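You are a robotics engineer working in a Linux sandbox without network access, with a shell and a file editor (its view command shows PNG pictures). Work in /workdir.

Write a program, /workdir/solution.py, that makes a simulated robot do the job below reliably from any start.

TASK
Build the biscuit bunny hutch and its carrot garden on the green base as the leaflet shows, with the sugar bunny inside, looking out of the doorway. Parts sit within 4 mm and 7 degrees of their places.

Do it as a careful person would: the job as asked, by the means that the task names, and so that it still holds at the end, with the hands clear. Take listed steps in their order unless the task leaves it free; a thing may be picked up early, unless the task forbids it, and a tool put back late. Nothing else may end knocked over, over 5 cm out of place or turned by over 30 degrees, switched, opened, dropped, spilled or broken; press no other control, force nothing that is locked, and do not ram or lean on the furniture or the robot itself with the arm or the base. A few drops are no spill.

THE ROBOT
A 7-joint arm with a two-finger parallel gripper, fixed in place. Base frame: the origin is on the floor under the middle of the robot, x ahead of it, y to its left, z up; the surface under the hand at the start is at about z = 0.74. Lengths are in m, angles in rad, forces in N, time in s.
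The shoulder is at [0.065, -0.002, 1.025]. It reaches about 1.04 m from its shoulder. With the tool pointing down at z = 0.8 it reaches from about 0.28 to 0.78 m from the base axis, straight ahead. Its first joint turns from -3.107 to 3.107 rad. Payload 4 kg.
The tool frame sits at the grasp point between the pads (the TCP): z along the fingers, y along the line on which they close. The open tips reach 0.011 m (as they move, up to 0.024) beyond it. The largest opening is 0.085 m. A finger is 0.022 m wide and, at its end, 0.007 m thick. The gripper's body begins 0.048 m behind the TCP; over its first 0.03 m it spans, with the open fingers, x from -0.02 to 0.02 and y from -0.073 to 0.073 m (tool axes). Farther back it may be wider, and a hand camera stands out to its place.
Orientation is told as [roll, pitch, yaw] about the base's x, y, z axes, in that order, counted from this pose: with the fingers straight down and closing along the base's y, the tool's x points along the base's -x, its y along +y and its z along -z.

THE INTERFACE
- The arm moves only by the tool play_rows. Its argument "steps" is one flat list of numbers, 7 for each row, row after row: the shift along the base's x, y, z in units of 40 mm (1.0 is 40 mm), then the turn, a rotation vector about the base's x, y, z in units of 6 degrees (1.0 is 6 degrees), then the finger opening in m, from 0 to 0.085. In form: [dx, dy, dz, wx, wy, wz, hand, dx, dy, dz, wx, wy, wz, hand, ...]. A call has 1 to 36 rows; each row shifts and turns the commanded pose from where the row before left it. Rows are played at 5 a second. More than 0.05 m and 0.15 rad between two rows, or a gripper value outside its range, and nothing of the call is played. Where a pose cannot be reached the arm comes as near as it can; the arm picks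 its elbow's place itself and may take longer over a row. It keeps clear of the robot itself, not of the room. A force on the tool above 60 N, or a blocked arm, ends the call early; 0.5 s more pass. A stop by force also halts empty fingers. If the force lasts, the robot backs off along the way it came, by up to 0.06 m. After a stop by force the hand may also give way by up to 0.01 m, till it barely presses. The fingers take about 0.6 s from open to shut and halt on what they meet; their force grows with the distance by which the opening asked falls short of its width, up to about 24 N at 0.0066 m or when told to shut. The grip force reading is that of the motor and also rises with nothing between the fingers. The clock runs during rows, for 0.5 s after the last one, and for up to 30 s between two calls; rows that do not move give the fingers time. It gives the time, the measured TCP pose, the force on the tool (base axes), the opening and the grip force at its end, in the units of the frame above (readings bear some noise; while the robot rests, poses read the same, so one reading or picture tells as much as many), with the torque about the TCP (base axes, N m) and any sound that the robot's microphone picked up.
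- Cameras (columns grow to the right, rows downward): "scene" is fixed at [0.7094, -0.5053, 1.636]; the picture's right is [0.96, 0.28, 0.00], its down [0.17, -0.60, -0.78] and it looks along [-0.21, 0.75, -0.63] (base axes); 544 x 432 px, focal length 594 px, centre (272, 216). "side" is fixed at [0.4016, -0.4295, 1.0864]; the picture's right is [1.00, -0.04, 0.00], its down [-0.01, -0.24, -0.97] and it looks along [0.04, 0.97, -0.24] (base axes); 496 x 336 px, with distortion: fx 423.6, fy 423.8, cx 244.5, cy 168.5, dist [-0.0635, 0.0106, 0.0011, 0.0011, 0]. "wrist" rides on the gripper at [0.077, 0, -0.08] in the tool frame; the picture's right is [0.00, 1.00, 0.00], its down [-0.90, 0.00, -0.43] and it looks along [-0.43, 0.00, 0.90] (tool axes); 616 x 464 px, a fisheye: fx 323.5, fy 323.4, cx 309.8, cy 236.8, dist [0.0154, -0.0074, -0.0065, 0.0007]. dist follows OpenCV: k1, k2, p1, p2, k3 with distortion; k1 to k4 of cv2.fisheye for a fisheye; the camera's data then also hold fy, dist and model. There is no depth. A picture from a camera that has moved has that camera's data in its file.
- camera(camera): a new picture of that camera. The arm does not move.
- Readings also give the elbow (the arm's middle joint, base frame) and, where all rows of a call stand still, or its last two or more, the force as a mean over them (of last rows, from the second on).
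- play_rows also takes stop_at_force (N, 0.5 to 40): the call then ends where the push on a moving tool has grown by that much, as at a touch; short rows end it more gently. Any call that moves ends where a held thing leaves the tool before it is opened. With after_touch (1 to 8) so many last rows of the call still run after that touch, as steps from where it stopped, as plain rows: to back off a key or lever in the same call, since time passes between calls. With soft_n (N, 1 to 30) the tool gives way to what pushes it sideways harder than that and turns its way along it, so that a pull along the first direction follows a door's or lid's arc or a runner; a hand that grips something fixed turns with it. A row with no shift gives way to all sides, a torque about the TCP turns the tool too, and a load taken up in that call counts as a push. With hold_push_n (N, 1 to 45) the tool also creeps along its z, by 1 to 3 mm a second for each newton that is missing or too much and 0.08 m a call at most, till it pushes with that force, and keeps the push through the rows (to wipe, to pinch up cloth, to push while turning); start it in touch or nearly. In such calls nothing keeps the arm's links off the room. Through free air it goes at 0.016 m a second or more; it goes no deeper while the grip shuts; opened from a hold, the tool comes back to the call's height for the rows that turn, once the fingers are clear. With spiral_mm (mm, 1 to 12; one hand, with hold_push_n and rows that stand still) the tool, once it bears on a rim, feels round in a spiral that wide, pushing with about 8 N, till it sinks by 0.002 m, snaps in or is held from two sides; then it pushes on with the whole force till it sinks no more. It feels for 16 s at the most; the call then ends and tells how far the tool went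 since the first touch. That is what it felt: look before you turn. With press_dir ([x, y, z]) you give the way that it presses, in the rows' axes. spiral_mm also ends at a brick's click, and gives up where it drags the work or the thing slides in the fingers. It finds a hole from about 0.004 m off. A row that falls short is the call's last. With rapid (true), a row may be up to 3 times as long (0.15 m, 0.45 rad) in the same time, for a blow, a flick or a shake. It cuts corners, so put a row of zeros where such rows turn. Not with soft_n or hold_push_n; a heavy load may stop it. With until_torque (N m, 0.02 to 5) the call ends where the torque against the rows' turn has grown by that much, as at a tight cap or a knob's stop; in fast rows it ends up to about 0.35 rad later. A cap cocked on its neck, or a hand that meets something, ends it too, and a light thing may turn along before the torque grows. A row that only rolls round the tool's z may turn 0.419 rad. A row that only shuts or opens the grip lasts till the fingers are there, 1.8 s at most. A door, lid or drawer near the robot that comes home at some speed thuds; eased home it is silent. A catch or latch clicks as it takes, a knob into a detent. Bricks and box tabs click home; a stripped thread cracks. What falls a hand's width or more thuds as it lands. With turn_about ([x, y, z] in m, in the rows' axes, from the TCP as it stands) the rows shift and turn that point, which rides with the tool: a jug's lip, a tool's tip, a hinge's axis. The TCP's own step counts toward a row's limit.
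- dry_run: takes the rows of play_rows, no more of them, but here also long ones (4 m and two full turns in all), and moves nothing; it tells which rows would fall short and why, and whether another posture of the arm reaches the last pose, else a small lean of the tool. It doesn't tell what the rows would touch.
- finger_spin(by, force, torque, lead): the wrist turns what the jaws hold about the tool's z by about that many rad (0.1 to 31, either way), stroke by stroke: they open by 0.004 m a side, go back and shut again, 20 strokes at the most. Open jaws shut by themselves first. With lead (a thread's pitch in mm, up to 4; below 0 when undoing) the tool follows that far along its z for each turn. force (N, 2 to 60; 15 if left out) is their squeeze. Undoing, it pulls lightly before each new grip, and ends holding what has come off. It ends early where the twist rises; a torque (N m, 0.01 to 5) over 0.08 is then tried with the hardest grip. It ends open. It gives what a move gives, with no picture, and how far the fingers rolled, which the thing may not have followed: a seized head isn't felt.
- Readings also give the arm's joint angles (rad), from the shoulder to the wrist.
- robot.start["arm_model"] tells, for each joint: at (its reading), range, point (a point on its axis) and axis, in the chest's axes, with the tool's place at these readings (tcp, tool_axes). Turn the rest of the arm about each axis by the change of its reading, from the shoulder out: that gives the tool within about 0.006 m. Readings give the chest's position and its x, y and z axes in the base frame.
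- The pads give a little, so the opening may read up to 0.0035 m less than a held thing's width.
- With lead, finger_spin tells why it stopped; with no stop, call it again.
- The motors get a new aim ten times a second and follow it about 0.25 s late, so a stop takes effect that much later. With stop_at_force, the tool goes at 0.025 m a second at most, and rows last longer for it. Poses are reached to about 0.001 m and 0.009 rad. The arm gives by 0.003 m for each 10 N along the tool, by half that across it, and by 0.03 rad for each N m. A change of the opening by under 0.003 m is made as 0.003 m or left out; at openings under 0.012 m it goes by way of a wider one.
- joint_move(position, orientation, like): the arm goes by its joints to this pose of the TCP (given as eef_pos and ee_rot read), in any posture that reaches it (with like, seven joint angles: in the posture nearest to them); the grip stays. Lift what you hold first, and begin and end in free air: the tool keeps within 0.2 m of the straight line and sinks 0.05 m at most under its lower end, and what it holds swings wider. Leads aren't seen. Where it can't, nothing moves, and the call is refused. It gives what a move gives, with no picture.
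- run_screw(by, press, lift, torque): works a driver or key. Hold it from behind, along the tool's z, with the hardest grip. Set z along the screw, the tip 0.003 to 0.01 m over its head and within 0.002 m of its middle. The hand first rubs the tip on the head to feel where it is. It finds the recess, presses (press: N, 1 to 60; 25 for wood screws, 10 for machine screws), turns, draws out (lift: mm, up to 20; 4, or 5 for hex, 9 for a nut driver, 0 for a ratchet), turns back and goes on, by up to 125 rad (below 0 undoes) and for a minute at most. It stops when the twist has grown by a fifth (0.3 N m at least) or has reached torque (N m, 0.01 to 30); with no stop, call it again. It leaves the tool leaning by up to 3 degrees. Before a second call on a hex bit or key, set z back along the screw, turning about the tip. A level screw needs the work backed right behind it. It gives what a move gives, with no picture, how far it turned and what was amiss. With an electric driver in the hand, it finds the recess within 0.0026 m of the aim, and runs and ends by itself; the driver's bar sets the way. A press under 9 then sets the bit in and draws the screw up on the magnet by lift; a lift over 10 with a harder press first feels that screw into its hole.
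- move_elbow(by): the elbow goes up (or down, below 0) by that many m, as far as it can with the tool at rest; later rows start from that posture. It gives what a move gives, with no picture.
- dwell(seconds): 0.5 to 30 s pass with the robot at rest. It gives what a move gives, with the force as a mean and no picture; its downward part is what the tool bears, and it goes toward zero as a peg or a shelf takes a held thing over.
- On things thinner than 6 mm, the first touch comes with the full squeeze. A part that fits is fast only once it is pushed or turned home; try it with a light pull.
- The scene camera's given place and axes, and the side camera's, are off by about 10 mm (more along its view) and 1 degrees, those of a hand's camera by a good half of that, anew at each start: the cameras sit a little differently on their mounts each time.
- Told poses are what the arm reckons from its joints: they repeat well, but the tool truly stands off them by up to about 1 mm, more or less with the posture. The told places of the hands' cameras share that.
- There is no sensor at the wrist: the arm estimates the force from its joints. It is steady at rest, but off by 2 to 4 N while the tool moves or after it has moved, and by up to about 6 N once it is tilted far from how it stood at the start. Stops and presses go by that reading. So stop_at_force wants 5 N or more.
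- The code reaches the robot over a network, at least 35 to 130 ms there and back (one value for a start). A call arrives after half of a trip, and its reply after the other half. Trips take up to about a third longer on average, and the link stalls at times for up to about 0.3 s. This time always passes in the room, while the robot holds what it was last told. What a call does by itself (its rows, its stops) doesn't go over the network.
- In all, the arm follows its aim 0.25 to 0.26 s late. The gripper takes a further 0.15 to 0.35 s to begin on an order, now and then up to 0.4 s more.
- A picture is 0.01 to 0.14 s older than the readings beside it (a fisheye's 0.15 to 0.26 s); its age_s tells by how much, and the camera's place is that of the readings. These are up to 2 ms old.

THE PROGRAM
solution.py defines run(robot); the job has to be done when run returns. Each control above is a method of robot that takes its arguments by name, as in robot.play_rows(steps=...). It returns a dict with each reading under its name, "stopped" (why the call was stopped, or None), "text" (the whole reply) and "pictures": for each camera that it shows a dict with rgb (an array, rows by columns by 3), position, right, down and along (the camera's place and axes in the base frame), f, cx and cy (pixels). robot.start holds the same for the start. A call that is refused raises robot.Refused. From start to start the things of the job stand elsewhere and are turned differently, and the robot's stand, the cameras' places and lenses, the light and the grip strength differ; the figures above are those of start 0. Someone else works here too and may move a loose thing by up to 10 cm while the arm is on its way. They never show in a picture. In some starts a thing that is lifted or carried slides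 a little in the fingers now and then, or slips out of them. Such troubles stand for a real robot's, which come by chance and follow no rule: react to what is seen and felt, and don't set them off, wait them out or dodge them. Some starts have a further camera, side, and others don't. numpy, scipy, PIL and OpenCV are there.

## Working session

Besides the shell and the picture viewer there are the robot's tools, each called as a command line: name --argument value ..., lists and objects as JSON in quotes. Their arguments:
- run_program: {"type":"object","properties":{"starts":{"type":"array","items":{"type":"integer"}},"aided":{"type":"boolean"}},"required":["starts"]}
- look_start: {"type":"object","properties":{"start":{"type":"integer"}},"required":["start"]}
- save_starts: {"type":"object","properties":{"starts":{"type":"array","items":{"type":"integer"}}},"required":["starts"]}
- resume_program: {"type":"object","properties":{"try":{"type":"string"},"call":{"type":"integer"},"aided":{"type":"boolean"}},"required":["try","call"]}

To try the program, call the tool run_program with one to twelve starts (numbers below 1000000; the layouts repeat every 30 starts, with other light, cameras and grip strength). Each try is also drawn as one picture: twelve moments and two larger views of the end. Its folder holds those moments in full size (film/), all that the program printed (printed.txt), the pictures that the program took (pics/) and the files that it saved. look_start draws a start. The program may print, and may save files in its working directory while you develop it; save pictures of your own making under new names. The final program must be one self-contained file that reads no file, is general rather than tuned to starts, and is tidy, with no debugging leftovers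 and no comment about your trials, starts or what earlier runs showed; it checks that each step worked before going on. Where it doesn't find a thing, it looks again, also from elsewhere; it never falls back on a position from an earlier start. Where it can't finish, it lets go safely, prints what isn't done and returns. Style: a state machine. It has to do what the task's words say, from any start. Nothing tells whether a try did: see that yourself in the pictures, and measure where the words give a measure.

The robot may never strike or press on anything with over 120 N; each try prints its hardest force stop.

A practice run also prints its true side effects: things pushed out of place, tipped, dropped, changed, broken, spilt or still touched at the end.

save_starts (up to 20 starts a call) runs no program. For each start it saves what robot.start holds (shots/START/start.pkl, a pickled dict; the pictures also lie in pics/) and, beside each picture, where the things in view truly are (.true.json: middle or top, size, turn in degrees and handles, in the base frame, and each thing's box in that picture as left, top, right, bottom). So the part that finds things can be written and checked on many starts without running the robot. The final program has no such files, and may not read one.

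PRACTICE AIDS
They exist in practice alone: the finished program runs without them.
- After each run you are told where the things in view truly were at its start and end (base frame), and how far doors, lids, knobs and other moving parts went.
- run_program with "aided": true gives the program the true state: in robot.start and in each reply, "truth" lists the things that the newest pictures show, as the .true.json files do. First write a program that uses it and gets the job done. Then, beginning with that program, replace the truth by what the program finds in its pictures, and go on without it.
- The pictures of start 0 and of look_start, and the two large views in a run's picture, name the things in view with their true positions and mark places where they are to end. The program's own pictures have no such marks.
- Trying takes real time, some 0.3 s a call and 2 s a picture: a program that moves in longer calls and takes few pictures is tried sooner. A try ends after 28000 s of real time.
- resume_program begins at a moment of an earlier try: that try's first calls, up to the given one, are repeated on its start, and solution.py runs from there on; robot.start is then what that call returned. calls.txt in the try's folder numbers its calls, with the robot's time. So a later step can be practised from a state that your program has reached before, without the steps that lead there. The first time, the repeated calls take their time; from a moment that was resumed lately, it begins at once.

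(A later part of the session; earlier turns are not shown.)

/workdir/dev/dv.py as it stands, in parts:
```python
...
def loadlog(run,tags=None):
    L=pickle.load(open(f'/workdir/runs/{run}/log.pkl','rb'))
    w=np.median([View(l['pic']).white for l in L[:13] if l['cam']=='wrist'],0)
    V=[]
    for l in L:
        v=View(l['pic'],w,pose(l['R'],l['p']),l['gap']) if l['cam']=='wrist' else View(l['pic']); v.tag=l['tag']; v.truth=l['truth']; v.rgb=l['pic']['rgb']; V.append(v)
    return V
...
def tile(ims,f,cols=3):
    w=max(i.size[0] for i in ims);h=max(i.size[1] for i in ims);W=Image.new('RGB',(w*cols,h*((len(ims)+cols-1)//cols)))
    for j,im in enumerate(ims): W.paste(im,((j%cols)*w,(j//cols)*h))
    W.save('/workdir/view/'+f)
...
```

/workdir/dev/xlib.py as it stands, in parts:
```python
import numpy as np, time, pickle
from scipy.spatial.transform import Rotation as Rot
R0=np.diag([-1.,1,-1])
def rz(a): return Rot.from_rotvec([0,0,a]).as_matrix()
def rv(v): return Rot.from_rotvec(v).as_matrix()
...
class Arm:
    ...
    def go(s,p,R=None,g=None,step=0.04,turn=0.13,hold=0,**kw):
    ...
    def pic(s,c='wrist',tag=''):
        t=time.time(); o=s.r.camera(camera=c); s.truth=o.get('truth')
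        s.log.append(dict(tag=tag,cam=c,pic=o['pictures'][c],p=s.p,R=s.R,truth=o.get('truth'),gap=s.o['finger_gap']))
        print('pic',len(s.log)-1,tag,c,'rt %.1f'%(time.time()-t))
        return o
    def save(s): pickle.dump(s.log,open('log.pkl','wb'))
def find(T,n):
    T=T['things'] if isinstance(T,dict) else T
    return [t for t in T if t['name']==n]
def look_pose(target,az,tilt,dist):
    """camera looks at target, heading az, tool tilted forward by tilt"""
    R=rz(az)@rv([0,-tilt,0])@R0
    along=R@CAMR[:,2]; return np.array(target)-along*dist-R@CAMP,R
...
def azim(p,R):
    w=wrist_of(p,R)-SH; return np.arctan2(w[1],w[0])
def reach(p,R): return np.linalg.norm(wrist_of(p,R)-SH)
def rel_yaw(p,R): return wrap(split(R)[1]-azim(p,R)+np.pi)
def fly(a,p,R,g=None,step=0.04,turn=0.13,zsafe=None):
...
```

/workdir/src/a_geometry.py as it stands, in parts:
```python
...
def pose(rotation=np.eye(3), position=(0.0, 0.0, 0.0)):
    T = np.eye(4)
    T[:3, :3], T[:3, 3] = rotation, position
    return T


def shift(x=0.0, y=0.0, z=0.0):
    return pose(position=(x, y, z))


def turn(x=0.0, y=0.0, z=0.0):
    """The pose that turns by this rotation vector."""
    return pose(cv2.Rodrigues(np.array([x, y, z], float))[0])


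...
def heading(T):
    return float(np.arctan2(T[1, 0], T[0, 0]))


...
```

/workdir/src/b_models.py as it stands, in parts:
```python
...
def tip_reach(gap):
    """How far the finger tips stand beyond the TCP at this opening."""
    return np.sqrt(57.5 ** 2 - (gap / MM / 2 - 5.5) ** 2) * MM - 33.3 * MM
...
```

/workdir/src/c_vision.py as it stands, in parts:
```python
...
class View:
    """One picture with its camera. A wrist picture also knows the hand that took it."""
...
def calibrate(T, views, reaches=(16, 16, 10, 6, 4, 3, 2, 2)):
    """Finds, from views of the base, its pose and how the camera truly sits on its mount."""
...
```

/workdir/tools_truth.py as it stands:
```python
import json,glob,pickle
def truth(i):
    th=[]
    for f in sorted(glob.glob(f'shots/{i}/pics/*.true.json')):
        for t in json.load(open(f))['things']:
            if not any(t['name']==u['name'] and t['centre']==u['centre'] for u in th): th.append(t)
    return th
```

View /workdir/start0/pics/000_scene.png

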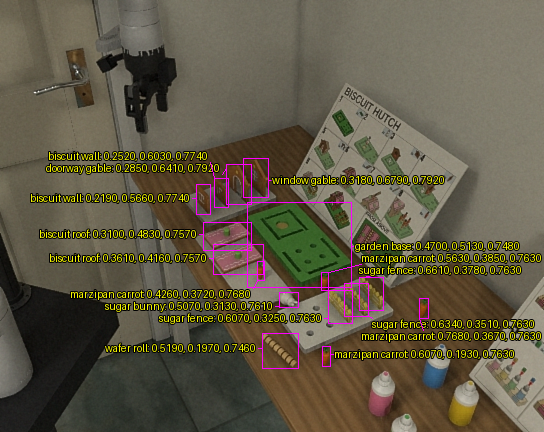

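```bash
cd /workdir && cat > dev/t4.py <<'E'
exec(open('/workdir/dev/dv.py').read())
V=loadlog('008_start0')
tile([Image.fromarray(v.rgb) for v in V[1:13]],'a.png',3)
E
python dev/t4.py; python -c "
from tools_truth import truth
for t in truth(0): print(t)"
```

```text
{'name': 'garden base', 'centre': [0.47, 0.513, 0.748], 'size': [0.256, 0.132, 0.016], 'yaw': -45.0, 'tilt': 0, 'foot_top_z': [0.74, 0.756], 'box': [247, 202, 351, 287]}
{'name': 'window gable', 'centre': [0.318, 0.679, 0.792], 'size': [0.113, 0.007, 0.096], 'yaw': -41.0, 'tilt': 0, 'foot_top_z': [0.744, 0.84], 'box': [243, 158, 268, 197]}
{'name': 'doorway gable', 'centre': [0.285, 0.641, 0.792], 'size': [0.113, 0.007, 0.096], 'yaw': -41.0, 'tilt': 0, 'foot_top_z': [0.744, 0.84], 'box': [226, 164, 251, 204]}
{'name': 'biscuit wall', 'centre': [0.252, 0.603, 0.774], 'size': [0.058, 0.007, 0.06], 'yaw': -41.0, 'tilt': 0, 'foot_top_z': [0.744, 0.804], 'box': [214, 178, 228, 207]}
{'name': 'biscuit wall', 'centre': [0.219, 0.566, 0.774], 'size': [0.058, 0.007, 0.06], 'yaw': -41.0, 'tilt': 0, 'foot_top_z': [0.744, 0.804], 'box': [196, 184, 210, 214]}
{'name': 'sugar fence', 'centre': [0.661, 0.378, 0.763], 'size': [0.072, 0.007, 0.038], 'yaw': -45.0, 'tilt': 0, 'foot_top_z': [0.744, 0.782], 'box': [359, 277, 383, 310]}
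{'name': 'sugar fence', 'centre': [0.634, 0.351, 0.763], 'size': [0.072, 0.007, 0.038], 'yaw': -45.0, 'tilt': 0, 'foot_top_z': [0.744, 0.782], 'box': [344, 283, 368, 316]}
{'name': 'sugar fence', 'centre': [0.607, 0.325, 0.763], 'size': [0.072, 0.007, 0.038], 'yaw': -45.0, 'tilt': 0, 'foot_top_z': [0.744, 0.782], 'box': [328, 290, 352, 323]}
{'name': 'marzipan carrot', 'centre': [0.563, 0.385, 0.763], 'size': [0.015, 0.015, 0.047], 'yaw': -120.0, 'tilt': 0, 'foot_top_z': [0.74, 0.787], 'box': [321, 272, 328, 290]}
{'name': 'marzipan carrot', 'centre': [0.768, 0.367, 0.763], 'size': [0.015, 0.015, 0.047], 'yaw': -140.0, 'tilt': 0, 'foot_top_z': [0.74, 0.787], 'box': [419, 298, 428, 318]}
{'name': 'marzipan carrot', 'centre': [0.426, 0.372, 0.768], 'size': [0.015, 0.015, 0.047], 'yaw': 110.0, 'tilt': 0, 'foot_top_z': [0.745, 0.792], 'box': [257, 261, 264, 280]}
{'name': 'marzipan carrot', 'centre': [0.607, 0.193, 0.763], 'size': [0.015, 0.015, 0.047], 'yaw': -137.0, 'tilt': 0, 'foot_top_z': [0.74, 0.787], 'box': [322, 346, 330, 366]}
{'name': 'biscuit roof', 'centre': [0.31, 0.483, 0.757], 'size': [0.054, 0.098, 0.023], 'yaw': 139.0, 'tilt': 0, 'foot_top_z': [0.745, 0.768], 'box': [203, 222, 251, 250]}
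{'name': 'biscuit roof', 'centre': [0.361, 0.416, 0.757], 'size': [0.054, 0.098, 0.023], 'yaw': -43.0, 'tilt': 0, 'foot_top_z': [0.745, 0.768], 'box': [213, 244, 263, 274]}
{'name': 'wafer roll', 'centre': [0.519, 0.197, 0.746], 'size': [0.013, 0.09, 0.013], 'yaw': -123.0, 'tilt': 0, 'foot_top_z': [0.74, 0.753], 'box': [262, 333, 298, 368]}
{'name': 'sugar bunny', 'centre': [0.507, 0.313, 0.761], 'size': [0.026, 0.026, 0.051], 'yaw': 49.0, 'tilt': 63, 'foot_top_z': [0.736, 0.786], 'box': [279, 292, 298, 307]}
```

View /workdir/view/a.png

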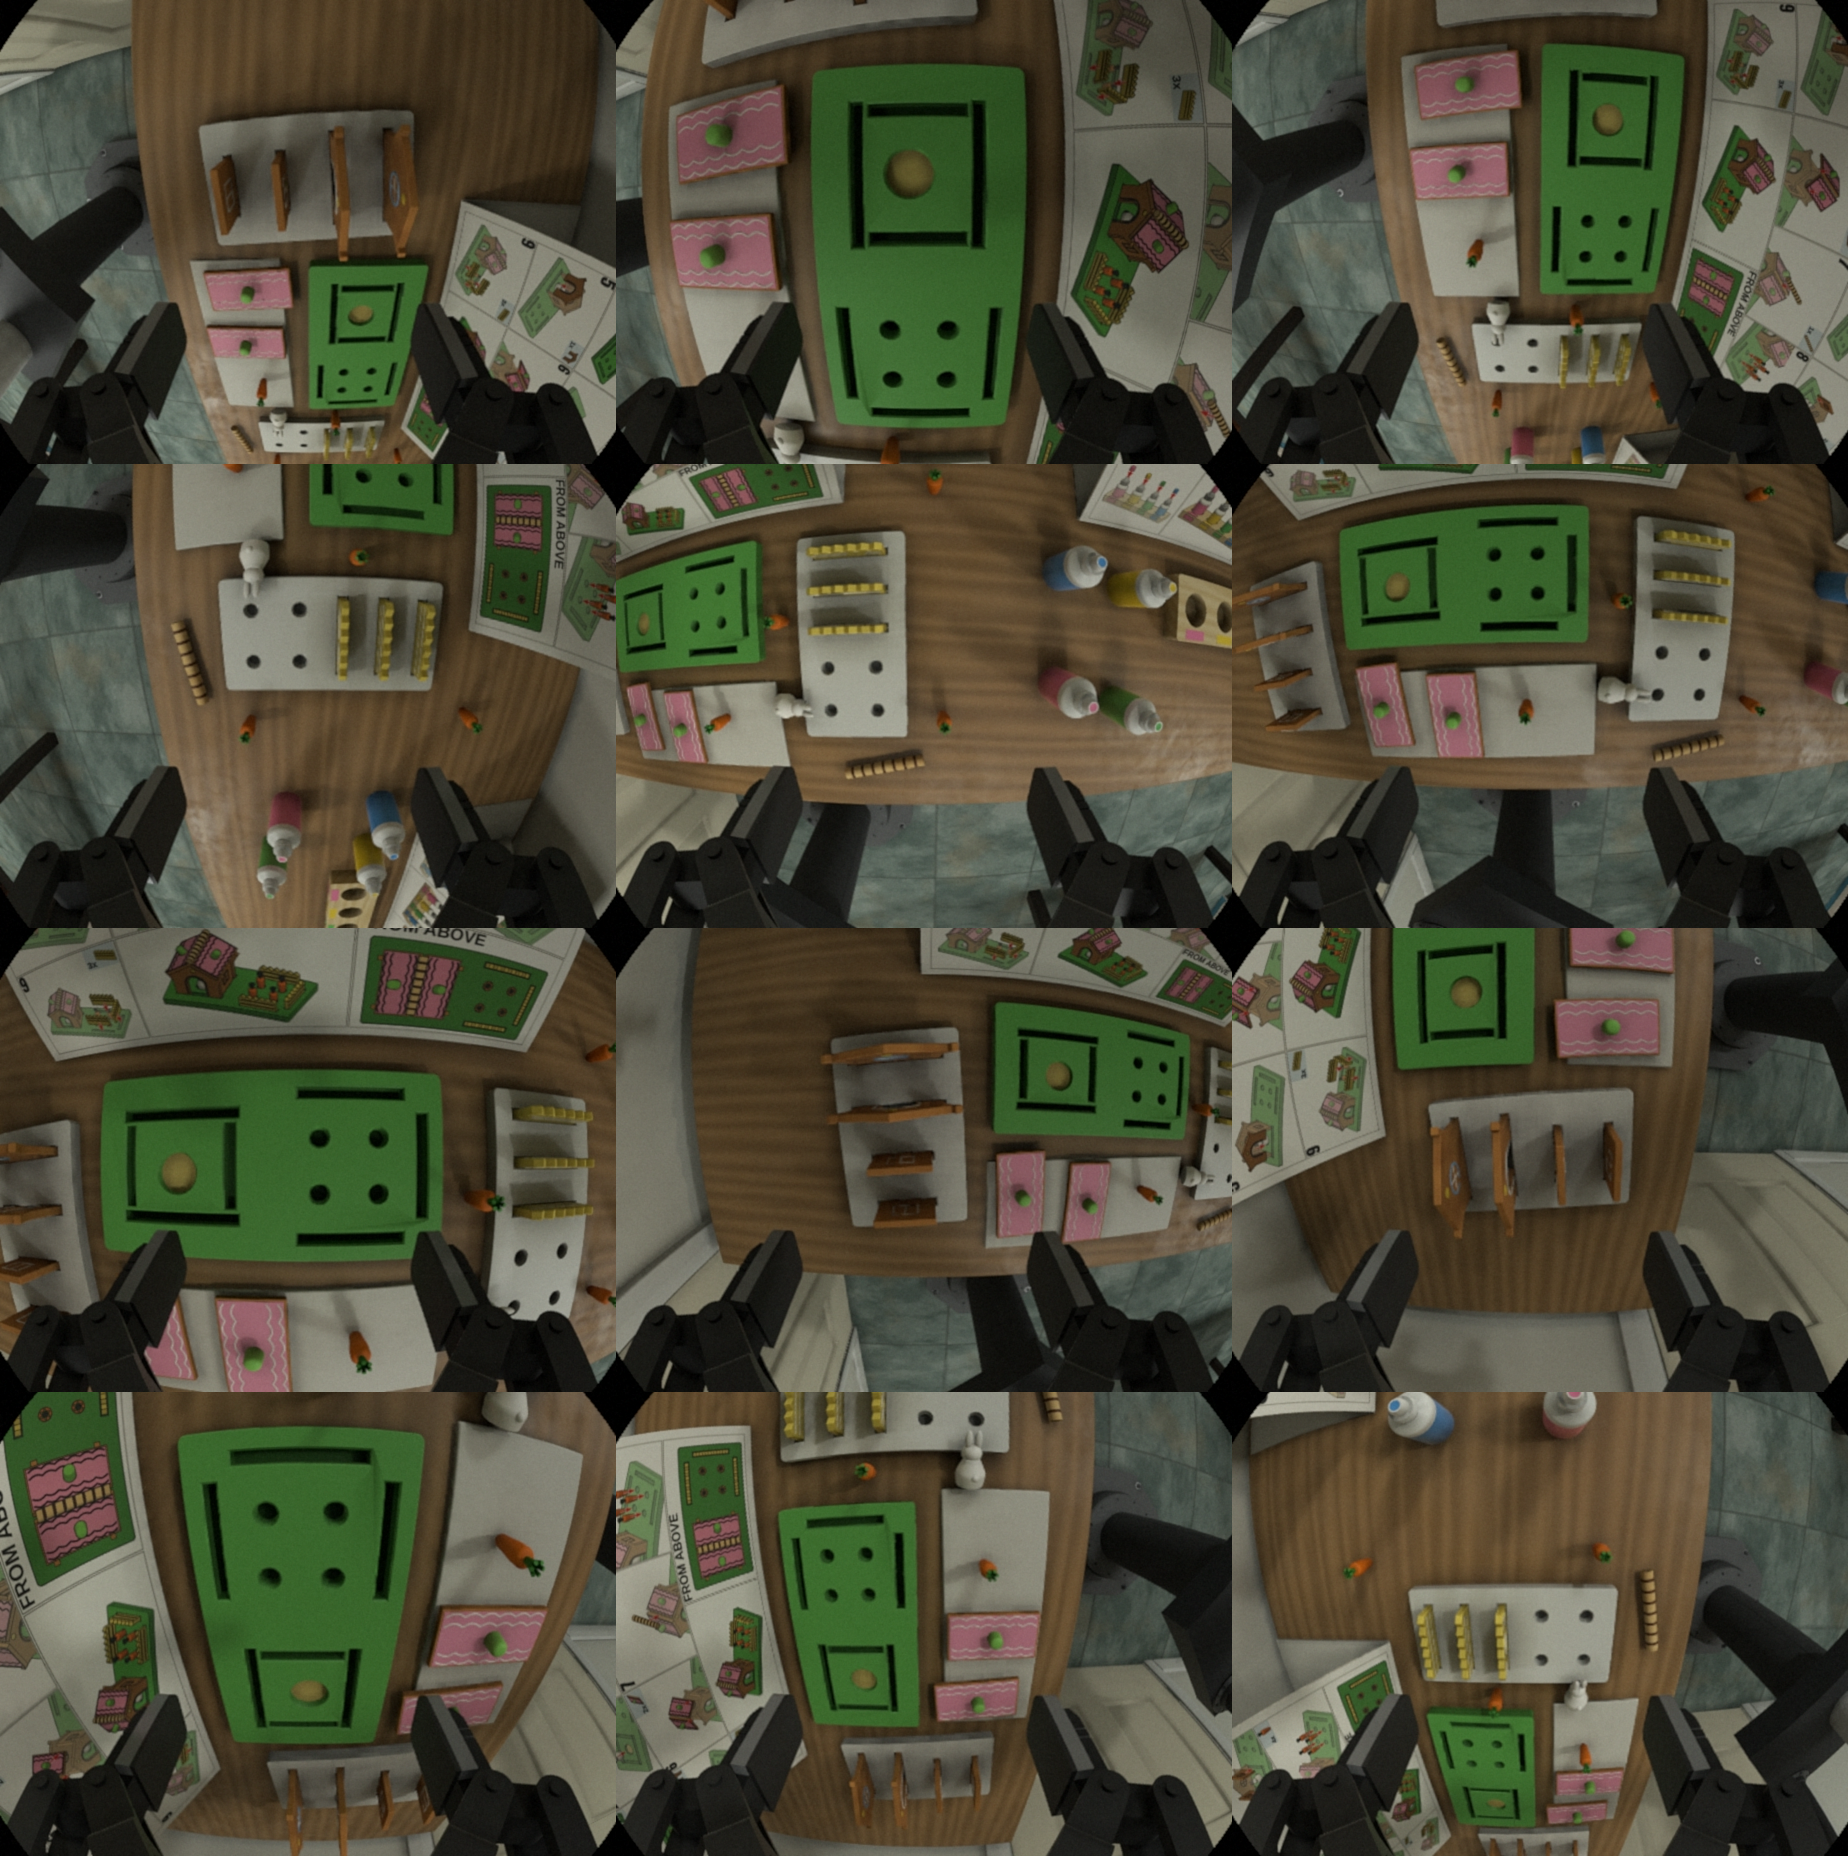

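```bash
cd /workdir && cat > dev/lay.py <<'E'
import sys; sys.path.insert(0,'/workdir')
from tools_truth import truth
import numpy as np
for i in range(30):
    T=truth(i); b=[t for t in T if t['name']=='garden base'][0]; c=np.array(b['centre'][:2]); y=np.radians(b['yaw']); R=np.array([[np.cos(y),np.sin(y)],[-np.sin(y),np.cos(y)]])
    s='%2d b(%.2f,%.2f,%d) '%(i,*c,b['yaw'])
    for n,k in [('window gable','G'),('sugar fence','F'),('biscuit roof','R'),('wafer roll','W'),('sugar bunny','B'),('marzipan carrot','C')]:
        ts=[t for t in T if t['name']==n]
        if k=='F': ts=ts[:1]
        for t in ts:
            u,v=R@(np.array(t['centre'][:2])-c)*1000
            s+='%s(%d,%d%s%s) '%(k,u,v,'' if k=='C' else ',%d'%((t['yaw']-b['yaw']+180)%360-180),' t%d'%t['tilt'] if t['tilt']>2 else '')
    print(s)
E
python dev/lay.py; cat runs/007_start3/calls.txt | head -5; sed -n 1,40p dev/x2.py
```

```text
 0 b(0.47,0.51,-45) G(-224,9,4) F(230,39,0) R(-91,-134,-176) R(-8,-145,2) W(258,-188,-78) B(167,-115,94 t63) C(156,-24) C(313,107) C(68,-130) C(323,-129) 
 1 b(0.40,0.58,-45) G(-268,24,7) F(236,50,-5) R(-107,-192,-82) R(-15,-149,0) W(74,-227,104) B(-248,-188,163) C(237,-206) C(88,-111) C(349,24) C(350,-52) 
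 2 b(0.47,0.51,-45) G(-224,24,-8) F(248,53,-3) R(-99,-150,0) R(-14,-149,0) W(243,-197,138) B(108,-197,12) C(115,-109) C(302,-87) C(161,-148) C(324,79 t90) 
 3 b(0.40,0.51,-45) G(-215,-9,-4) F(229,38,0) R(-94,-150,0) R(25,-132,121) W(167,-194,77 t4) B(275,-202,21) C(370,0) C(318,74) C(91,-229) C(151,19) 
 4 b(0.51,0.48,-45) G(-238,12,-9) F(229,40,0) R(-104,-135,-2) R(-19,-138,-2) W(20,-226,-99) B(168,-202,116) C(300,113) C(159,-70) C(33,-154) C(376,45) 
 5 b(0.38,0.52,-45) G(-251,2,-2) F(231,35,5) R(-80,-137,0) R(4,-137,0) W(70,-137,0) B(220,-195,-154) C(350,-129) C(335,65) C(287,169) C(149,-218) 
 6 b(0.47,0.50,-40) G(-237,57,-12) F(220,26,-5) R(-125,-133,-5) R(-40,-176,-28) W(64,-220,58 t8) B(-232,-177,68) C(173,-211) C(278,-22) C(63,-136) C(299,-108) 
 7 b(0.42,0.49,-46) G(-239,2,-6) F(271,25,0) R(-72,-162,2) R(12,-159,2) W(89,-171,3) B(202,-118,-61 t73) C(374,-39) C(401,-4) C(378,-83) C(208,-67) 
 8 b(0.55,0.23,-90) G(-243,23,4) F(230,39,0) R(-107,-150,28) R(-13,-163,1) W(-231,-182,-87) B(302,153,15) C(69,-157) C(337,-46) C(149,-61) C(225,-190) 
 9 b(0.43,0.55,-45) G(-233,12,-10) F(232,23,-5) R(-115,-135,-9) R(-4,-188,147) W(162,-217,122) B(122,-119,21) C(77,-79 t58) C(246,-210) C(325,-82) C(255,168) 
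10 b(0.45,0.46,-48) G(-269,4,16) F(222,43,1) R(-110,-153,3) R(-25,-149,3) W(42,-145,3) B(176,-213,-65) C(109,-144) C(319,-183) C(31,-229) C(165,-170) 
11 b(0.35,0.56,-48) G(-214,-47,-21) F(236,58,3) R(-88,-171,169) R(12,-145,3) W(80,-142,3) B(369,-87,-81) C(188,-167) C(302,-173) C(329,51) C(226,-148) 
12 b(0.45,0.53,-45) G(-219,0,0) F(252,40,0) R(-74,-166,4) R(10,-160,4) W(98,-182,15) B(151,-120,110) C(155,-63) C(310,-171) C(302,114) C(379,-10) 
13 b(0.40,0.51,-45) G(-249,34,3) F(229,38,0) R(-158,-203,98 t4) R(-14,-150,0) W(-118,-114,-57) B(173,-195,-147) C(161,-55) C(331,-142) C(219,-197) C(337,80) 
14 b(0.43,0.48,-45) G(-237,-12,1) F(207,44,3) R(-113,-172,19) R(-15,-149,0) W(84,-123,178) B(171,-197,-70) C(113,-217) C(250,-209) C(363,15) C(321,40) 
15 b(0.39,0.44,-46) G(-262,32,3) F(239,52,1) R(-102,-146,3) R(-17,-141,3) W(363,-144,104) B(43,-183,-126) C(337,-4) C(166,-183) C(160,-66) C(277,-198) 
16 b(0.54,0.51,-46) G(-286,-22,24) F(219,31,1) R(-106,-146,2) R(-21,-143,2) W(-51,-222,-85) B(112,-222,-132) C(238,-203) C(388,-110) C(283,87) C(331,-3) 
17 b(0.47,0.51,-45) G(-260,24,2) F(232,33,28) R(-43,-212,-90 t8) R(25,-114,80) W(118,-188,84) B(-259,-191,-135) C(29,-213) C(101,-98) C(46,-182) C(272,-207) 
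18 b(0.36,0.55,-43) G(-271,-1,21) F(235,36,-2) R(-101,-142,-2) R(-16,-145,-2) W(51,-147,-2) B(281,-193,84) C(320,-14) C(93,-231) C(285,91) C(163,-11) 
19 b(0.36,0.62,-45) G(-234,-50,0) F(230,39,0) R(-98,-141,-1) R(-14,-142,-1) W(105,-94,83) B(72,-137,166) C(354,-31) C(41,-226) C(179,-209) C(255,-202) 
20 b(0.69,0.18,-90) G(-306,-23,33) F(225,46,-5) R(-108,-149,1) R(-23,-147,1) W(47,-181,24) B(48,-105,-122) C(352,-51) C(-26,-230) C(247,-219) C(330,-174) 
21 b(0.44,0.46,-49) G(-238,27,2) F(210,57,4) R(-97,-164,5) R(-13,-155,5) W(-190,-208,-121) B(232,-190,17) C(134,-177) C(327,107) C(270,-182) C(152,-89 t60) 
22 b(0.43,0.48,-48) G(-217,-4,-17) F(229,27,5) R(-91,-153,3) R(-6,-149,3) W(61,-145,3) B(145,-189,-127) C(347,-87) C(257,205) C(199,-204) C(372,11) 
23 b(0.46,0.52,-46) G(-248,13,-8) F(252,59,-1) R(-127,-183,175) R(-10,-155,-4) W(57,-160,-4) B(115,-193,-64) C(161,-33) C(155,55) C(338,-136) C(288,-138) 
24 b(0.42,0.47,-46) G(-251,24,-8) F(218,42,1) R(-105,-194,80 t8) R(-8,-138,1) W(102,-164,59) B(347,-42,-172) C(251,-200) C(263,184) C(335,-119) C(291,93) 
25 b(0.42,0.49,-43) G(-223,22,-5) F(269,6,-3) R(-103,-152,-5) R(-18,-159,-5) W(72,-185,85) B(103,-126,-175) C(403,-70) C(205,-47) C(289,69) C(155,1) 
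26 b(0.48,0.50,-49) G(-240,8,-25) F(215,40,3) R(-238,-223,-81) R(3,-164,96) W(-111,-186,-179) B(364,-7,130) C(348,-132) C(338,-78) C(90,-168) C(172,-184) 
27 b(0.35,0.55,-48) G(-261,-18,3) F(237,62,3) R(-82,-145,3) R(2,-140,3) W(186,-186,-112 t4) B(98,-165,142) C(331,-76) C(281,154) C(309,-172) C(101,-215) 
28 b(0.31,0.59,-43) G(-260,29,7) F(239,0,-5) R(-85,-135,-2) R(0,-138,-2) W(66,-140,-2) B(399,-111,-47) C(114,-121) C(70,-218) C(317,-114) C(374,7) 
29 b(0.39,0.52,-45) G(-214,-13,-39) F(243,36,0) R(-86,-152,0) R(-1,-152,0) W(-186,-220,101) B(228,-208,73) C(63,-90) C(246,108) C(161,-127) C(336,84) 
1 2.6 s play_rows
2 2.6 s camera
3 4.2 s play_rows
4 4.2 s camera
5 6.9 s play_rows
def run(robot):
    a=Arm(robot); T=robot.start['truth']
    b=find(T,'garden base')[0]; c=np.array([*b['centre'][:2],0]); yaw=np.radians(b['yaw']); G=rz(yaw); W=lambda *p:c+G@np.array(p)
    az=yaw+np.pi/2; D=np.radians
    def view(t,h,tilt,d,tag,zs=0.9):
        p,R=look_pose(t,h,D(tilt),d)
        if reach(p,R)>0.728 or abs(rel_yaw(p,R))>2.95: print('skip',tag,reach(p,R),rel_yaw(p,R)); return
        fly(a,p,R,step=0.035,zsafe=zs); a.pic(tag=tag)
    for u,h,tilt,d in [(0,-30,0,0.26),(0.06,-45,-10,0.18),(0.06,-90,-20,0.17),(0,-90,0,0.24),(-0.06,-90,-20,0.17),(-0.06,-135,-15,0.2),(0,-180,-20,0.2),(0.06,-200,-20,0.2),(0.06,-270,-20,0.17),(0,-270,0,0.24),(-0.06,-270,-20,0.17),(-0.06,-320,-5,0.17),(0.06,-330,0,0.17)]:
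        view(W(u,0,0.756),az+D(h),tilt,d,'base')
    for nm in ['window gable','doorway gable']:
        g=find(T,nm)[0]; ga=D(g['yaw'])+np.pi/2
        for h,tilt,d in [(-320,20,0.2),(0,25,0.19),(-45,10,0.2),(-90,0,0.2),(-140,0,0.2)]:
            view(np.array(g['centre'])+[0,0,0.015],ga+D(h),tilt,d,nm,0.92)
    g=find(T,'biscuit wall')[1]
    for h,tilt,d in [(-90,0,0.17),(-45,20,0.16),(0,35,0.16)]: view(np.array(g['centre']),ga+D(h),tilt,d,'wall',0.9)
    for g in find(T,'biscuit roof'):
        for h,tilt,d in [(-20,35,0.15),(-90,-20,0.15),(-180,10,0.15)]: view(np.array(g['centre']),az+D(h),tilt,d,'roof')
    g=find(T,'wafer roll')[0]
    for h,tilt,d in [(-180,-20,0.15),(-90,10,0.15)]: view(np.array(g['centre']),az+D(h),tilt,d,'roll')
    g=find(T,'sugar bunny')[0]
    for h,tilt,d in [(-60,35,0.15),(-105,25,0.15),(-150,20,0.15),(-195,20,0.15),(-195,-20,0.16),(-240,20,0.15),(-285,30,0.15),(-330,35,0.15)]: view(np.array(g['centre']),az+D(h),tilt,d,'bunny',0.86)
    g=min(find(T,'marzipan carrot'),key=lambda t:t['centre'][0])
    for h,tilt,d in [(-330,40,0.14),(-270,30,0.14),(-180,-20,0.15),(-90,30,0.14)]: view(np.array(g['centre']),az+D(h),tilt,d,'carrot',0.86)
    g=find(T,'sugar fence')[2]
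    for h,tilt,d in [(-90,0,0.17),(-50,20,0.16),(-10,35,0.15)]: view(np.array(g['centre']),az+D(h),tilt,d,'fence',0.88)
    a.save()
```

```bash
cd /workdir && sed -i 's/^import numpy as np, time, pickle/import numpy as np, time, pickle\nLOGF=open("dev.txt","w")\ndef print(*a):\n    LOGF.write(" ".join(str(x) for x in a)+"\\n"); LOGF.flush()/' dev/xlib.py && cat > dev/x4.py <<'E'
def run(robot):
    a=Arm(robot); T=robot.start['truth']; D=np.radians
    try: job(robot,a,T,D)
    finally: a.save()
def job(robot,a,T,D):
    a.log.append(dict(tag='start',cam='wrist',pic=robot.start['pictures']['wrist'],p=a.p,R=a.R,truth=T,gap=0.085))
    b=find(T,'garden base')[0]; c=np.array([*b['centre'][:2],0]); yaw=np.radians(b['yaw']); G=rz(yaw); W=lambda *p:c+G@np.array(p)
    def view(t,h,tilt,d,tag,zs=0.9):
        p,R=look_pose(t,yaw+D(h),D(tilt),d)
        for k in range(40):
            if reach(p,R)<0.72: break
            az=azim(p,R); Q=rv(np.array([np.sin(az),-np.cos(az),0])*D(1)); R=Q@R; p=t+Q@(p-t)
        fly(a,p,R,step=0.04,turn=0.14); a.pic(tag=tag)
    for u,v,h,tilt,d in [(-0.16,-0.07,0,0,0.33),(-0.02,0,0,-15,0.2),(0.06,-0.07,0,0,0.33),(0.30,-0.07,0,0,0.33),(0.30,-0.11,-90,-10,0.33),(0.08,-0.13,-90,-5,0.33),(0.03,0,-90,-25,0.22),(-0.2,-0.1,-90,-10,0.33),(-0.23,-0.07,-180,0,0.33),(0,0,-180,10,0.22),(0,-0.07,-180,0,0.33),(0.24,-0.07,-180,0,0.33)]:
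        view(W(u,v,0.756),h,tilt,d,'survey')
    V=[View(l['pic'],None,pose(l['R'],l['p']),l['gap']) for l in a.log]
    B,M=calibrate(shift(c[0],c[1],0.74)@turn(z=yaw),V); print('base',B[:3,3],np.degrees(heading(B)),b)
    c=np.array([*B[:2,3],0]); yaw=heading(B); G=rz(yaw); W=lambda *p:c+G@np.array(p)
    def best(p,h,n=2):
        hs=[h+k*2*np.pi/n for k in range(n)]
        return min(hs,key=lambda h:abs(rel_yaw(p,rz(h)@R0)))
    def settle(p,R):
        a.go(p,R,hold=1)
        if np.linalg.norm(a.p-p)>0.0005: a.go(p,R,hold=1)
    def move(t,deep,gap,h,dest,R2,tag,lift=0.03,carryz=0.93,open_by=0.008,extra=0.003,ap=None):
        R=rz(h)@R0; tip=tip_reach(gap)
        p=np.array([*t['centre'][:2],t['foot_top_z'][0]+deep+tip])
        if a.p[2]<carryz-0.002: a.go([*a.p[:2],carryz])
        fly(a,np.array([*p[:2],carryz]),R,g=gap+0.014)
        top=np.array([*p[:2],t['foot_top_z'][1]+tip+0.012]); settle(top,R); a.pic(tag=tag+' hover')
        a.go(p,R,step=0.01,hold=1); a.pic(tag=tag+' around')
        a.go(a.p,a.R,g=0.0,hold=3); print('GRIP',tag,a.o['text']); a.pic(tag=tag+' gripped')
        a.go(p+[0,0,lift],R,step=0.008,hold=1); a.pic(tag=tag+' lifted')
        a.go([*p[:2],carryz],R)
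        q=dest+R2[:,2]*-(deep+tip); ap=np.array([0,0,1.]) if ap is None else ap
        fly(a,np.array([*(q+ap*0.02)[:2],carryz]),R2)
        settle(q+ap*0.02,R2); a.pic(tag=tag+' above')
        settle(q+ap*0.015,R2); a.pic(tag=tag+' above2')
        a.go(q-ap*extra,R2,step=0.003,stop_at_force=7); print('PUT',tag,((a.p-q)*1000).round(1),a.o['text']); a.pic(tag=tag+' put')
        a.go(a.p,a.R,g=gap+open_by,hold=3); a.pic(tag=tag+' released')
        a.go(a.p-R2[:,2]*0.04,a.R,step=0.015,hold=1); a.pic(tag=tag+' left')
    t=find(T,'sugar bunny')[0]; p=np.array(t['centre'])
    for k in (0,2,1,3):
        h=D(t['yaw'])+k*np.pi/2; h2=yaw+k*np.pi/2
        if abs(rel_yaw(p,rz(h)@R0))<2.8 and abs(rel_yaw(W(-.06,0,.8),rz(h2)@R0))<2.8: break
    move(t,0.006,0.026,h,W(-0.06,-0.005,0.752),rz(h2)@R0,'bunny',extra=0.008)
    def panel_move(t,deep,u,v,h2,tag):
        move(t,deep,0.007,best(np.array(t['centre']),D(t['yaw'])),W(u,v,0.744),rz(best(W(u,v,.8),yaw+h2))@R0,tag,lift=0.03,carryz=0.97,extra=0.006)
    panel_move(find(T,'window gable')[0],0.070,-0.06,0.037,0,'window')
    w=find(T,'biscuit wall')
    panel_move(w[0],0.040,-0.099,0,np.pi/2,'wall0'); panel_move(w[1],0.040,-0.021,0,np.pi/2,'wall1')
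    panel_move(find(T,'doorway gable')[0],0.070,-0.06,-0.037,0,'door')
    s=D(32.5)
    for t,side in zip(find(T,'biscuit roof'),(-1,1)):
        n=G@np.array([side*np.sin(s),0,np.cos(s)]); along=G@np.array([side*np.cos(s),0,-np.sin(s)])
        dest=W(-0.06+side*0.047,0,0.744+0.065)-along*0.028
        R2=G@rv([0,side*s,0])@rz(0 if side<0 else np.pi)@R0
        move(t,0.009,0.014,best(np.array(t['centre']),D(t['yaw'])),dest,R2,'roof%d'%side,carryz=0.96,ap=n,extra=0.006)
    t=find(T,'wafer roll')[0]
    move(t,0.0035,0.013,best(np.array(t['centre']),D(t['yaw'])+np.pi/2),W(-0.06,0,0.744+0.097),rz(yaw-np.pi/2)@R0,'roll',carryz=0.94,extra=0.006)
    cs=sorted(find(T,'marzipan carrot'),key=lambda t:np.hypot(t['centre'][0]-0.06,t['centre'][1]))
    for t,(u,v) in zip(cs[:3],[(0.04,0.019),(0.04,-0.019),(0.08,0.019)]):
        move(t,0.022,0.015,yaw+np.pi,W(u,v,0.744),rz(yaw+np.pi)@R0,'carrot',carryz=0.90,extra=0.006)
    for t,(u,v,h2) in zip(find(T,'sugar fence'),[(0.062,0.05,0),(0.112,0,np.pi/2),(0.062,-0.05,0)]):
        panel_move(t,0.020,u,v,h2,'fence')
    a.go([*a.p[:2],0.95],g=0.085)
    for u,v,h,tilt,d in [(0.0,0,-180,20,0.2),(0,0,-90,-20,0.22),(-0.06,0,0,10,0.22),(0,0,30,30,0.22)]:
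        view(W(u,v,0.80),h,tilt,d,'end')
E
cat src/a_geometry.py src/b_models.py src/c_vision.py dev/xlib.py dev/x4.py > solution.py; python -c "import ast;ast.parse(open('solution.py').read())"; rm -f dev.txt
```

```text
(no output)
```

run_program --starts '[5,14]' --aided true

```text
start 5: the program ran to its end; ended at 420 s after 374 calls; force stops 0; side effects: bh roof broken; bh ridge broken; picture: runs/009_start5/film.png
truly, at the start (base frame, m): garden base middle [0.377, 0.517, 0.748], turned -45.0 degrees; window gable middle [0.201, 0.696, 0.792], turned -47.0 degrees; doorway gable middle [0.165, 0.662, 0.792], turned -47.0 degrees; biscuit wall middle [0.128, 0.628, 0.774], turned -47.0 degrees; biscuit wall middle [0.091, 0.594, 0.774], turned -47.0 degrees; sugar fence middle [0.566, 0.378, 0.763], turned -40.0 degrees; sugar fence middle [0.542, 0.349, 0.763], turned -40.0 degrees; sugar fence middle [0.518, 0.319, 0.763], turned -40.0 degrees; marzipan carrot middle [0.533, 0.178, 0.763], turned 58.0 degrees; marzipan carrot middle [0.661, 0.326, 0.763], turned -60.0 degrees; marzipan carrot middle [0.7, 0.434, 0.763], turned 84.0 degrees; marzipan carrot middle [0.328, 0.257, 0.763], turned -7.0 degrees; biscuit roof middle [0.223, 0.477, 0.757], turned -45.0 degrees; biscuit roof middle [0.283, 0.417, 0.757], turned -45.0 degrees; wafer roll middle [0.33, 0.37, 0.751], turned -45.0 degrees; sugar bunny middle [0.395, 0.223, 0.765], turned 161.0 degrees
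truly, at the end (base frame, m): garden base middle [0.377, 0.517, 0.748], turned -45.0 degrees; window gable middle [0.361, 0.586, 0.792], turned -45.0 degrees; doorway gable middle [0.309, 0.535, 0.792], turned -45.0 degrees; biscuit wall middle [0.308, 0.588, 0.774], turned -135.0 degrees; biscuit wall middle [0.363, 0.532, 0.774], turned -136.0 degrees; sugar fence middle [0.456, 0.509, 0.763], turned 135.0 degrees; sugar fence middle [0.456, 0.438, 0.763], turned 45.0 degrees; sugar fence middle [0.385, 0.438, 0.763], turned 135.0 degrees; marzipan carrot middle [0.392, 0.475, 0.767], turned 58.0 degrees; marzipan carrot middle [0.447, 0.473, 0.767], turned -60.0 degrees; marzipan carrot middle [0.7, 0.434, 0.763], turned 84.0 degrees; marzipan carrot middle [0.419, 0.502, 0.767], turned -6.0 degrees; biscuit roof middle [0.314, 0.582, 0.835], turned -45.0 degrees; biscuit roof middle [0.242, 0.455, 0.757], turned -45.0 degrees; wafer roll middle [0.333, 0.561, 0.846], turned -45.0 degrees; sugar bunny middle [0.332, 0.556, 0.775], turned -45.0 degrees

start 14: the program ran to its end; ended at 417 s after 376 calls; force stops 1, the hardest at 60 N; side effects: bh roof broken; bh roof broken; bh ridge broken; picture: runs/009_start14/film.png
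truly, at the start (base frame, m): garden base middle [0.435, 0.477, 0.748], turned -45.0 degrees; window gable middle [0.258, 0.636, 0.792], turned -44.0 degrees; doorway gable middle [0.223, 0.6, 0.792], turned -44.0 degrees; biscuit wall middle [0.188, 0.565, 0.774], turned -44.0 degrees; biscuit wall middle [0.154, 0.529, 0.774], turned -44.0 degrees; sugar fence middle [0.613, 0.362, 0.763], turned -42.0 degrees; sugar fence middle [0.587, 0.334, 0.763], turned -42.0 degrees; sugar fence middle [0.562, 0.306, 0.763], turned -42.0 degrees; marzipan carrot middle [0.361, 0.243, 0.763], turned -79.0 degrees; marzipan carrot middle [0.464, 0.152, 0.763], turned -127.0 degrees; marzipan carrot middle [0.703, 0.231, 0.763], turned 96.0 degrees; marzipan carrot middle [0.691, 0.278, 0.763], turned 179.0 degrees; biscuit roof middle [0.233, 0.435, 0.757], turned -26.0 degrees; biscuit roof middle [0.318, 0.382, 0.757], turned -45.0 degrees; wafer roll middle [0.407, 0.33, 0.751], turned 133.0 degrees; sugar bunny middle [0.417, 0.216, 0.765], turned -115.0 degrees
truly, at the end (base frame, m): garden base middle [0.435, 0.477, 0.748], turned -45.0 degrees; window gable middle [0.426, 0.552, 0.791], turned -45.0 degrees; doorway gable middle [0.36, 0.488, 0.791], turned -45.0 degrees; biscuit wall middle [0.368, 0.545, 0.774], turned -135.0 degrees; biscuit wall middle [0.418, 0.495, 0.774], turned -135.0 degrees; sugar fence middle [0.506, 0.46, 0.764], turned 135.0 degrees; sugar fence middle [0.514, 0.398, 0.763], turned 45.0 degrees; sugar fence middle [0.446, 0.401, 0.766], turned 144.0 degrees; marzipan carrot middle [0.519, 0.498, 0.747], turned -130.0 degrees; marzipan carrot middle [0.432, 0.49, 0.763], turned -52.0 degrees; marzipan carrot middle [0.501, 0.429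, 0.768], turned 93.0 degrees; marzipan carrot middle [0.691, 0.278, 0.763], turned 179.0 degrees; biscuit roof middle [0.354, 0.573, 0.782], turned 45.0 degrees; biscuit roof middle [0.456, 0.444, 0.766], turned -51.0 degrees; wafer roll middle [0.394, 0.52, 0.807], turned 135.0 degrees; sugar bunny middle [0.389, 0.517, 0.775], turned -44.0 degrees
```

View /workdir/runs/009_start5/film.png

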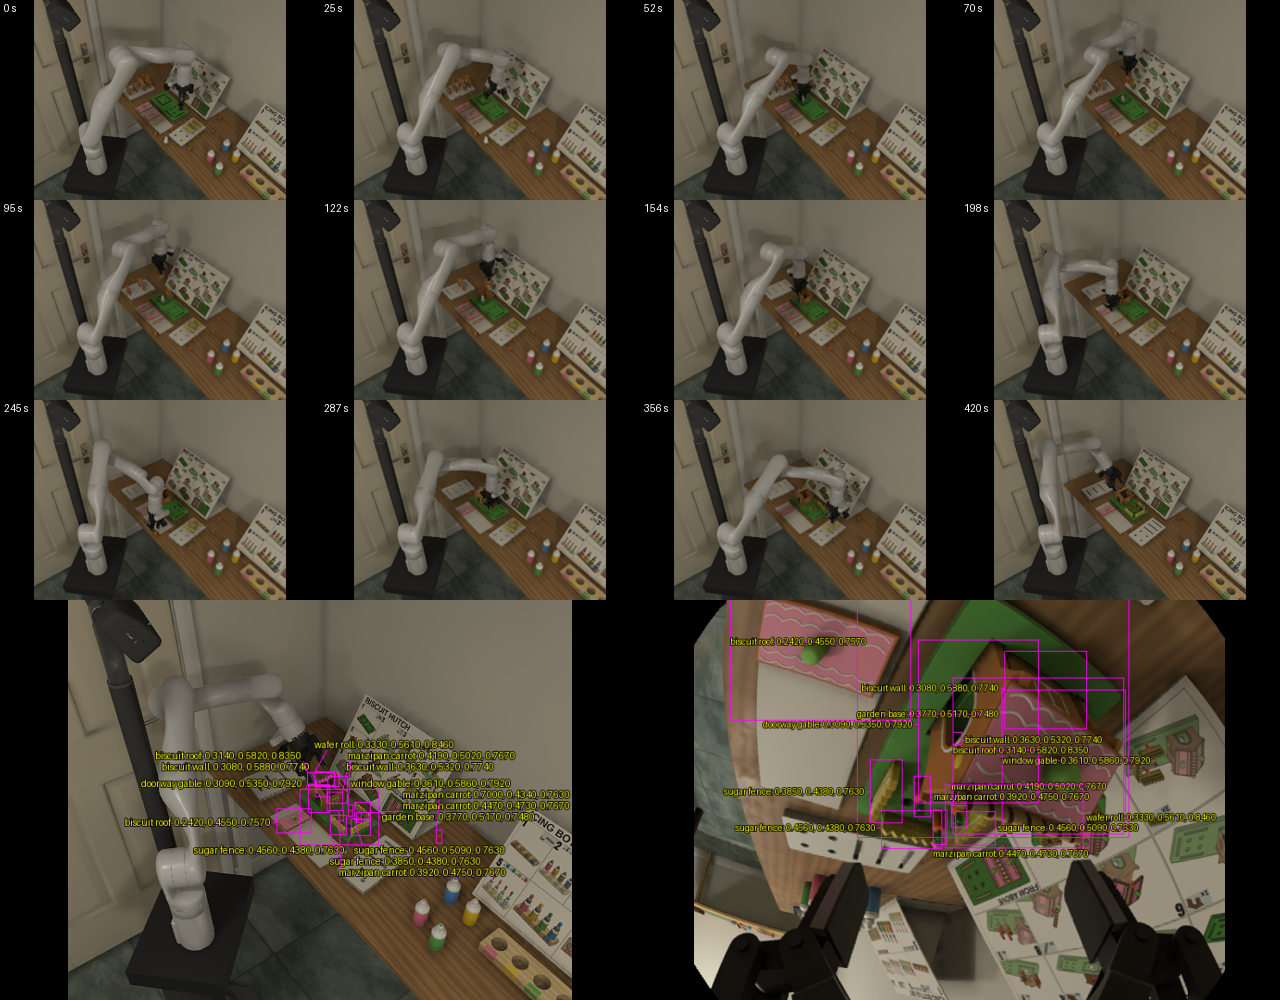

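```bash
cd /workdir && cat runs/009_start5/printed.txt | head; grep -v "^go err\|^fly err\|^pic\|^joint\|^elbow\|^chest\|^ee_rot\|^time\|^wrist_t" runs/009_start5/dev.txt | cut -c1-260 | head -150
```

```text
base [0.37727668 0.51714801 0.74010933] -45.47715308075203 {'name': 'garden base', 'centre': [0.377, 0.517, 0.748], 'size': [0.256, 0.132, 0.016], 'yaw': -45.0, 'tilt': 0, 'foot_top_z': [0.74, 0.756]}
GRIP bunny time: 36.5
eef_pos: [0.3949, 0.2225, 0.7694]
force: [0.6, -1.1, 1.5]
mean force: [0.48, -1.14, 1.32]
finger_gap: 0.0256
grip_force: 34.6
STOP stopped in row 8: the force on the tool changed by as much as was asked; the commanded pose now lies on the row's line, as far along as the tool got
PUT bunny [ 0.1  0.3 -1.9] time: 51.6
eef_pos: [0.3317, 0.5567, 0.7798]
force: [-0.1, -0.9, 0.5]
finger_gap: 0.0256
grip_force: 34.5
stopped in row 8: the force on the tool changed by as much as was asked; the commanded pose now lies on the row's line, as far along as the tool got
GRIP window time: 64.6
eef_pos: [0.2012, 0.6964, 0.8385]
force: [0.5, -0.2, 0.4]
mean force: [0.49, -0.34, 0.24]
finger_gap: 0.0053
grip_force: 32.5
STOP stopped in row 8: the force on the tool changed by as much as was asked; the commanded pose now lies on the row's line, as far along as the tool got
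PUT window [0.2 0.8 0.6] time: 75.9
eef_pos: [0.3618, 0.5867, 0.8388]
force: [0.1, -0.6, 0.4]
finger_gap: 0.0053
grip_force: 32.7
stopped in row 8: the force on the tool changed by as much as was asked; the commanded pose now lies on the row's line, as far along as the tool got
GRIP wall0 time: 88.4
eef_pos: [0.1271, 0.628, 0.8088]
force: [-0.7, 0.0, -0.3]
mean force: [-0.61, 0.01, -0.19]
finger_gap: 0.0061
grip_force: 33.9
STOP stopped in row 7: the force on the tool changed by as much as was asked; the commanded pose now lies on the row's line, as far along as the tool got
PUT wall0 [0.1 0.4 0.6] time: 101.4
eef_pos: [0.308, 0.5881, 0.8088]
force: [-0.1, -1.4, 0.1]
finger_gap: 0.0061
grip_force: 33.8
stopped in row 7: the force on the tool changed by as much as was asked; the commanded pose now lies on the row's line, as far along as the tool got
GRIP wall1 time: 115.3
eef_pos: [0.0907, 0.594, 0.8084]
force: [-0.7, -0.3, -0.1]
mean force: [-0.75, -0.29, -0.14]
finger_gap: 0.0061
grip_force: 33.5
STOP stopped in row 8: the force on the tool changed by as much as was asked; the commanded pose now lies on the row's line, as far along as the tool got
PUT wall1 [ 0.4 -0.   0.1] time: 127.6
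eef_pos: [0.363, 0.5321, 0.8083]
force: [0.9, -1.4, -0.7]
finger_gap: 0.0061
grip_force: 32.8
stopped in row 8: the force on the tool changed by as much as was asked; the commanded pose now lies on the row's line, as far along as the tool got
GRIP door time: 141.4
eef_pos: [0.1653, 0.6618, 0.8381]
force: [0.7, -0.7, -0.3]
mean force: [0.66, -0.64, -0.31]
finger_gap: 0.0057
grip_force: 32.8
STOP stopped in row 8: the force on the tool changed by as much as was asked; the commanded pose now lies on the row's line, as far along as the tool got
PUT door [ 0.7  0.2 -0.3] time: 154.3
eef_pos: [0.3095, 0.5342, 0.8379]
force: [-0.5, -1.1, 0.0]
finger_gap: 0.0057
grip_force: 33.0
stopped in row 8: the force on the tool changed by as much as was asked; the commanded pose now lies on the row's line, as far along as the tool got
GRIP roof-1 time: 166.1
eef_pos: [0.2227, 0.4773, 0.7785]
force: [0.5, -0.5, 0.1]
mean force: [0.6, -0.46, -0.01]
finger_gap: 0.0132
grip_force: 34.4
STOP stopped in row 8: the force on the tool changed by as much as was asked; the commanded pose now lies on the row's line, as far along as the tool got
PUT roof-1 [-0.2  0.3  1.2] time: 178.3
eef_pos: [0.3061, 0.5896, 0.8532]
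force: [0.9, 2.5, -0.9]
finger_gap: 0.0132
grip_force: 34.7
stopped in row 8: the force on the tool changed by as much as was asked; the commanded pose now lies on the row's line, as far along as the tool got
GRIP roof1 time: 195.9
eef_pos: [0.2828, 0.4164, 0.7779]
force: [-0.1, -0.9, 0.8]
mean force: [0.02, -0.99, 0.9]
finger_gap: 0.0
grip_force: 28.8
PUT roof1 [-2.9  2.5 -5.7] time: 211.3
eef_pos: [0.3612, 0.533, 0.8463]
force: [-0.5, -1.8, 1.5]
finger_gap: 0.0
grip_force: 28.0
GRIP roll time: 225.6
eef_pos: [0.3301, 0.3698, 0.7735]
force: [-0.3, -1.7, -0.2]
mean force: [-0.27, -1.55, -0.05]
finger_gap: 0.0048
grip_force: 31.6
STOP stopped in row 7: the force on the tool changed by as much as was asked; the commanded pose now lies on the row's line, as far along as the tool got
PUT roll [-1.5  0.5 -0.3] time: 236.7
eef_pos: [0.3337, 0.5604, 0.8684]
force: [0.2, 0.2, 2.1]
finger_gap: 0.0048
grip_force: 32.3
stopped in row 7: the force on the tool changed by as much as was asked; the commanded pose now lies on the row's line, as far along as the tool got
GRIP carrot time: 249.2
eef_pos: [0.328, 0.2568, 0.7858]
force: [-0.7, -1.8, 0.5]
mean force: [-0.64, -1.96, 0.53]
finger_gap: 0.0145
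grip_force: 35.3
STOP stopped in row 7: the force on the tool changed by as much as was asked; the commanded pose now lies on the row's line, as far along as the tool got
PUT carrot [-0.1  0.3 -0.3] time: 260.9
eef_pos: [0.4188, 0.5023, 0.7899]
force: [0.2, -0.7, 0.3]
finger_gap: 0.0145
grip_force: 34.7
stopped in row 7: the force on the tool changed by as much as was asked; the commanded pose now lies on the row's line, as far along as the tool got
GRIP carrot time: 273.5
eef_pos: [0.5327, 0.1779, 0.786]
force: [0.5, 0.0, 0.1]
mean force: [0.51, -0.17, 0.2]
finger_gap: 0.0141
grip_force: 34.8
STOP stopped in row 7: the force on the tool changed by as much as was asked; the commanded pose now lies on the row's line, as far along as the tool got
PUT carrot [ 0.3 -0.2 -0.2] time: 286.7
eef_pos: [0.3921, 0.4751, 0.79]
force: [0.3, -1.6, 0.6]
finger_gap: 0.0141
grip_force: 35.2
stopped in row 7: the force on the tool changed by as much as was asked; the commanded pose now lies on the row's line, as far along as the tool got
GRIP carrot time: 299.2
eef_pos: [0.6612, 0.3262, 0.787]
force: [-0.3, -0.3, 0.4]
mean force: [-0.35, -0.31, 0.23]
finger_gap: 0.0141
grip_force: 35.1
STOP stopped in row 8: the force on the tool changed by as much as was asked; the commanded pose now lies on the row's line, as far along as the tool got
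PUT carrot [ 0.4 -0.1  0.8] time: 310.9
eef_pos: [0.4473, 0.4733, 0.791]
force: [-0.1, -0.8, 1.1]
finger_gap: 0.0141
grip_force: 34.9
stopped in row 8: the force on the tool changed by as much as was asked; the commanded pose now lies on the row's line, as far along as the tool got
GRIP fence time: 323.2
eef_pos: [0.5656, 0.378, 0.7889]
force: [-0.1, -0.9, -0.3]
mean force: [-0.14, -1.08, -0.43]
finger_gap: 0.0067
grip_force: 34.4
STOP stopped in row 7: the force on the tool changed by as much as was asked; the commanded pose now lies on the row's line, as far along as the tool got
PUT fence [-0.2  0.3  0.8] time: 337.8
```

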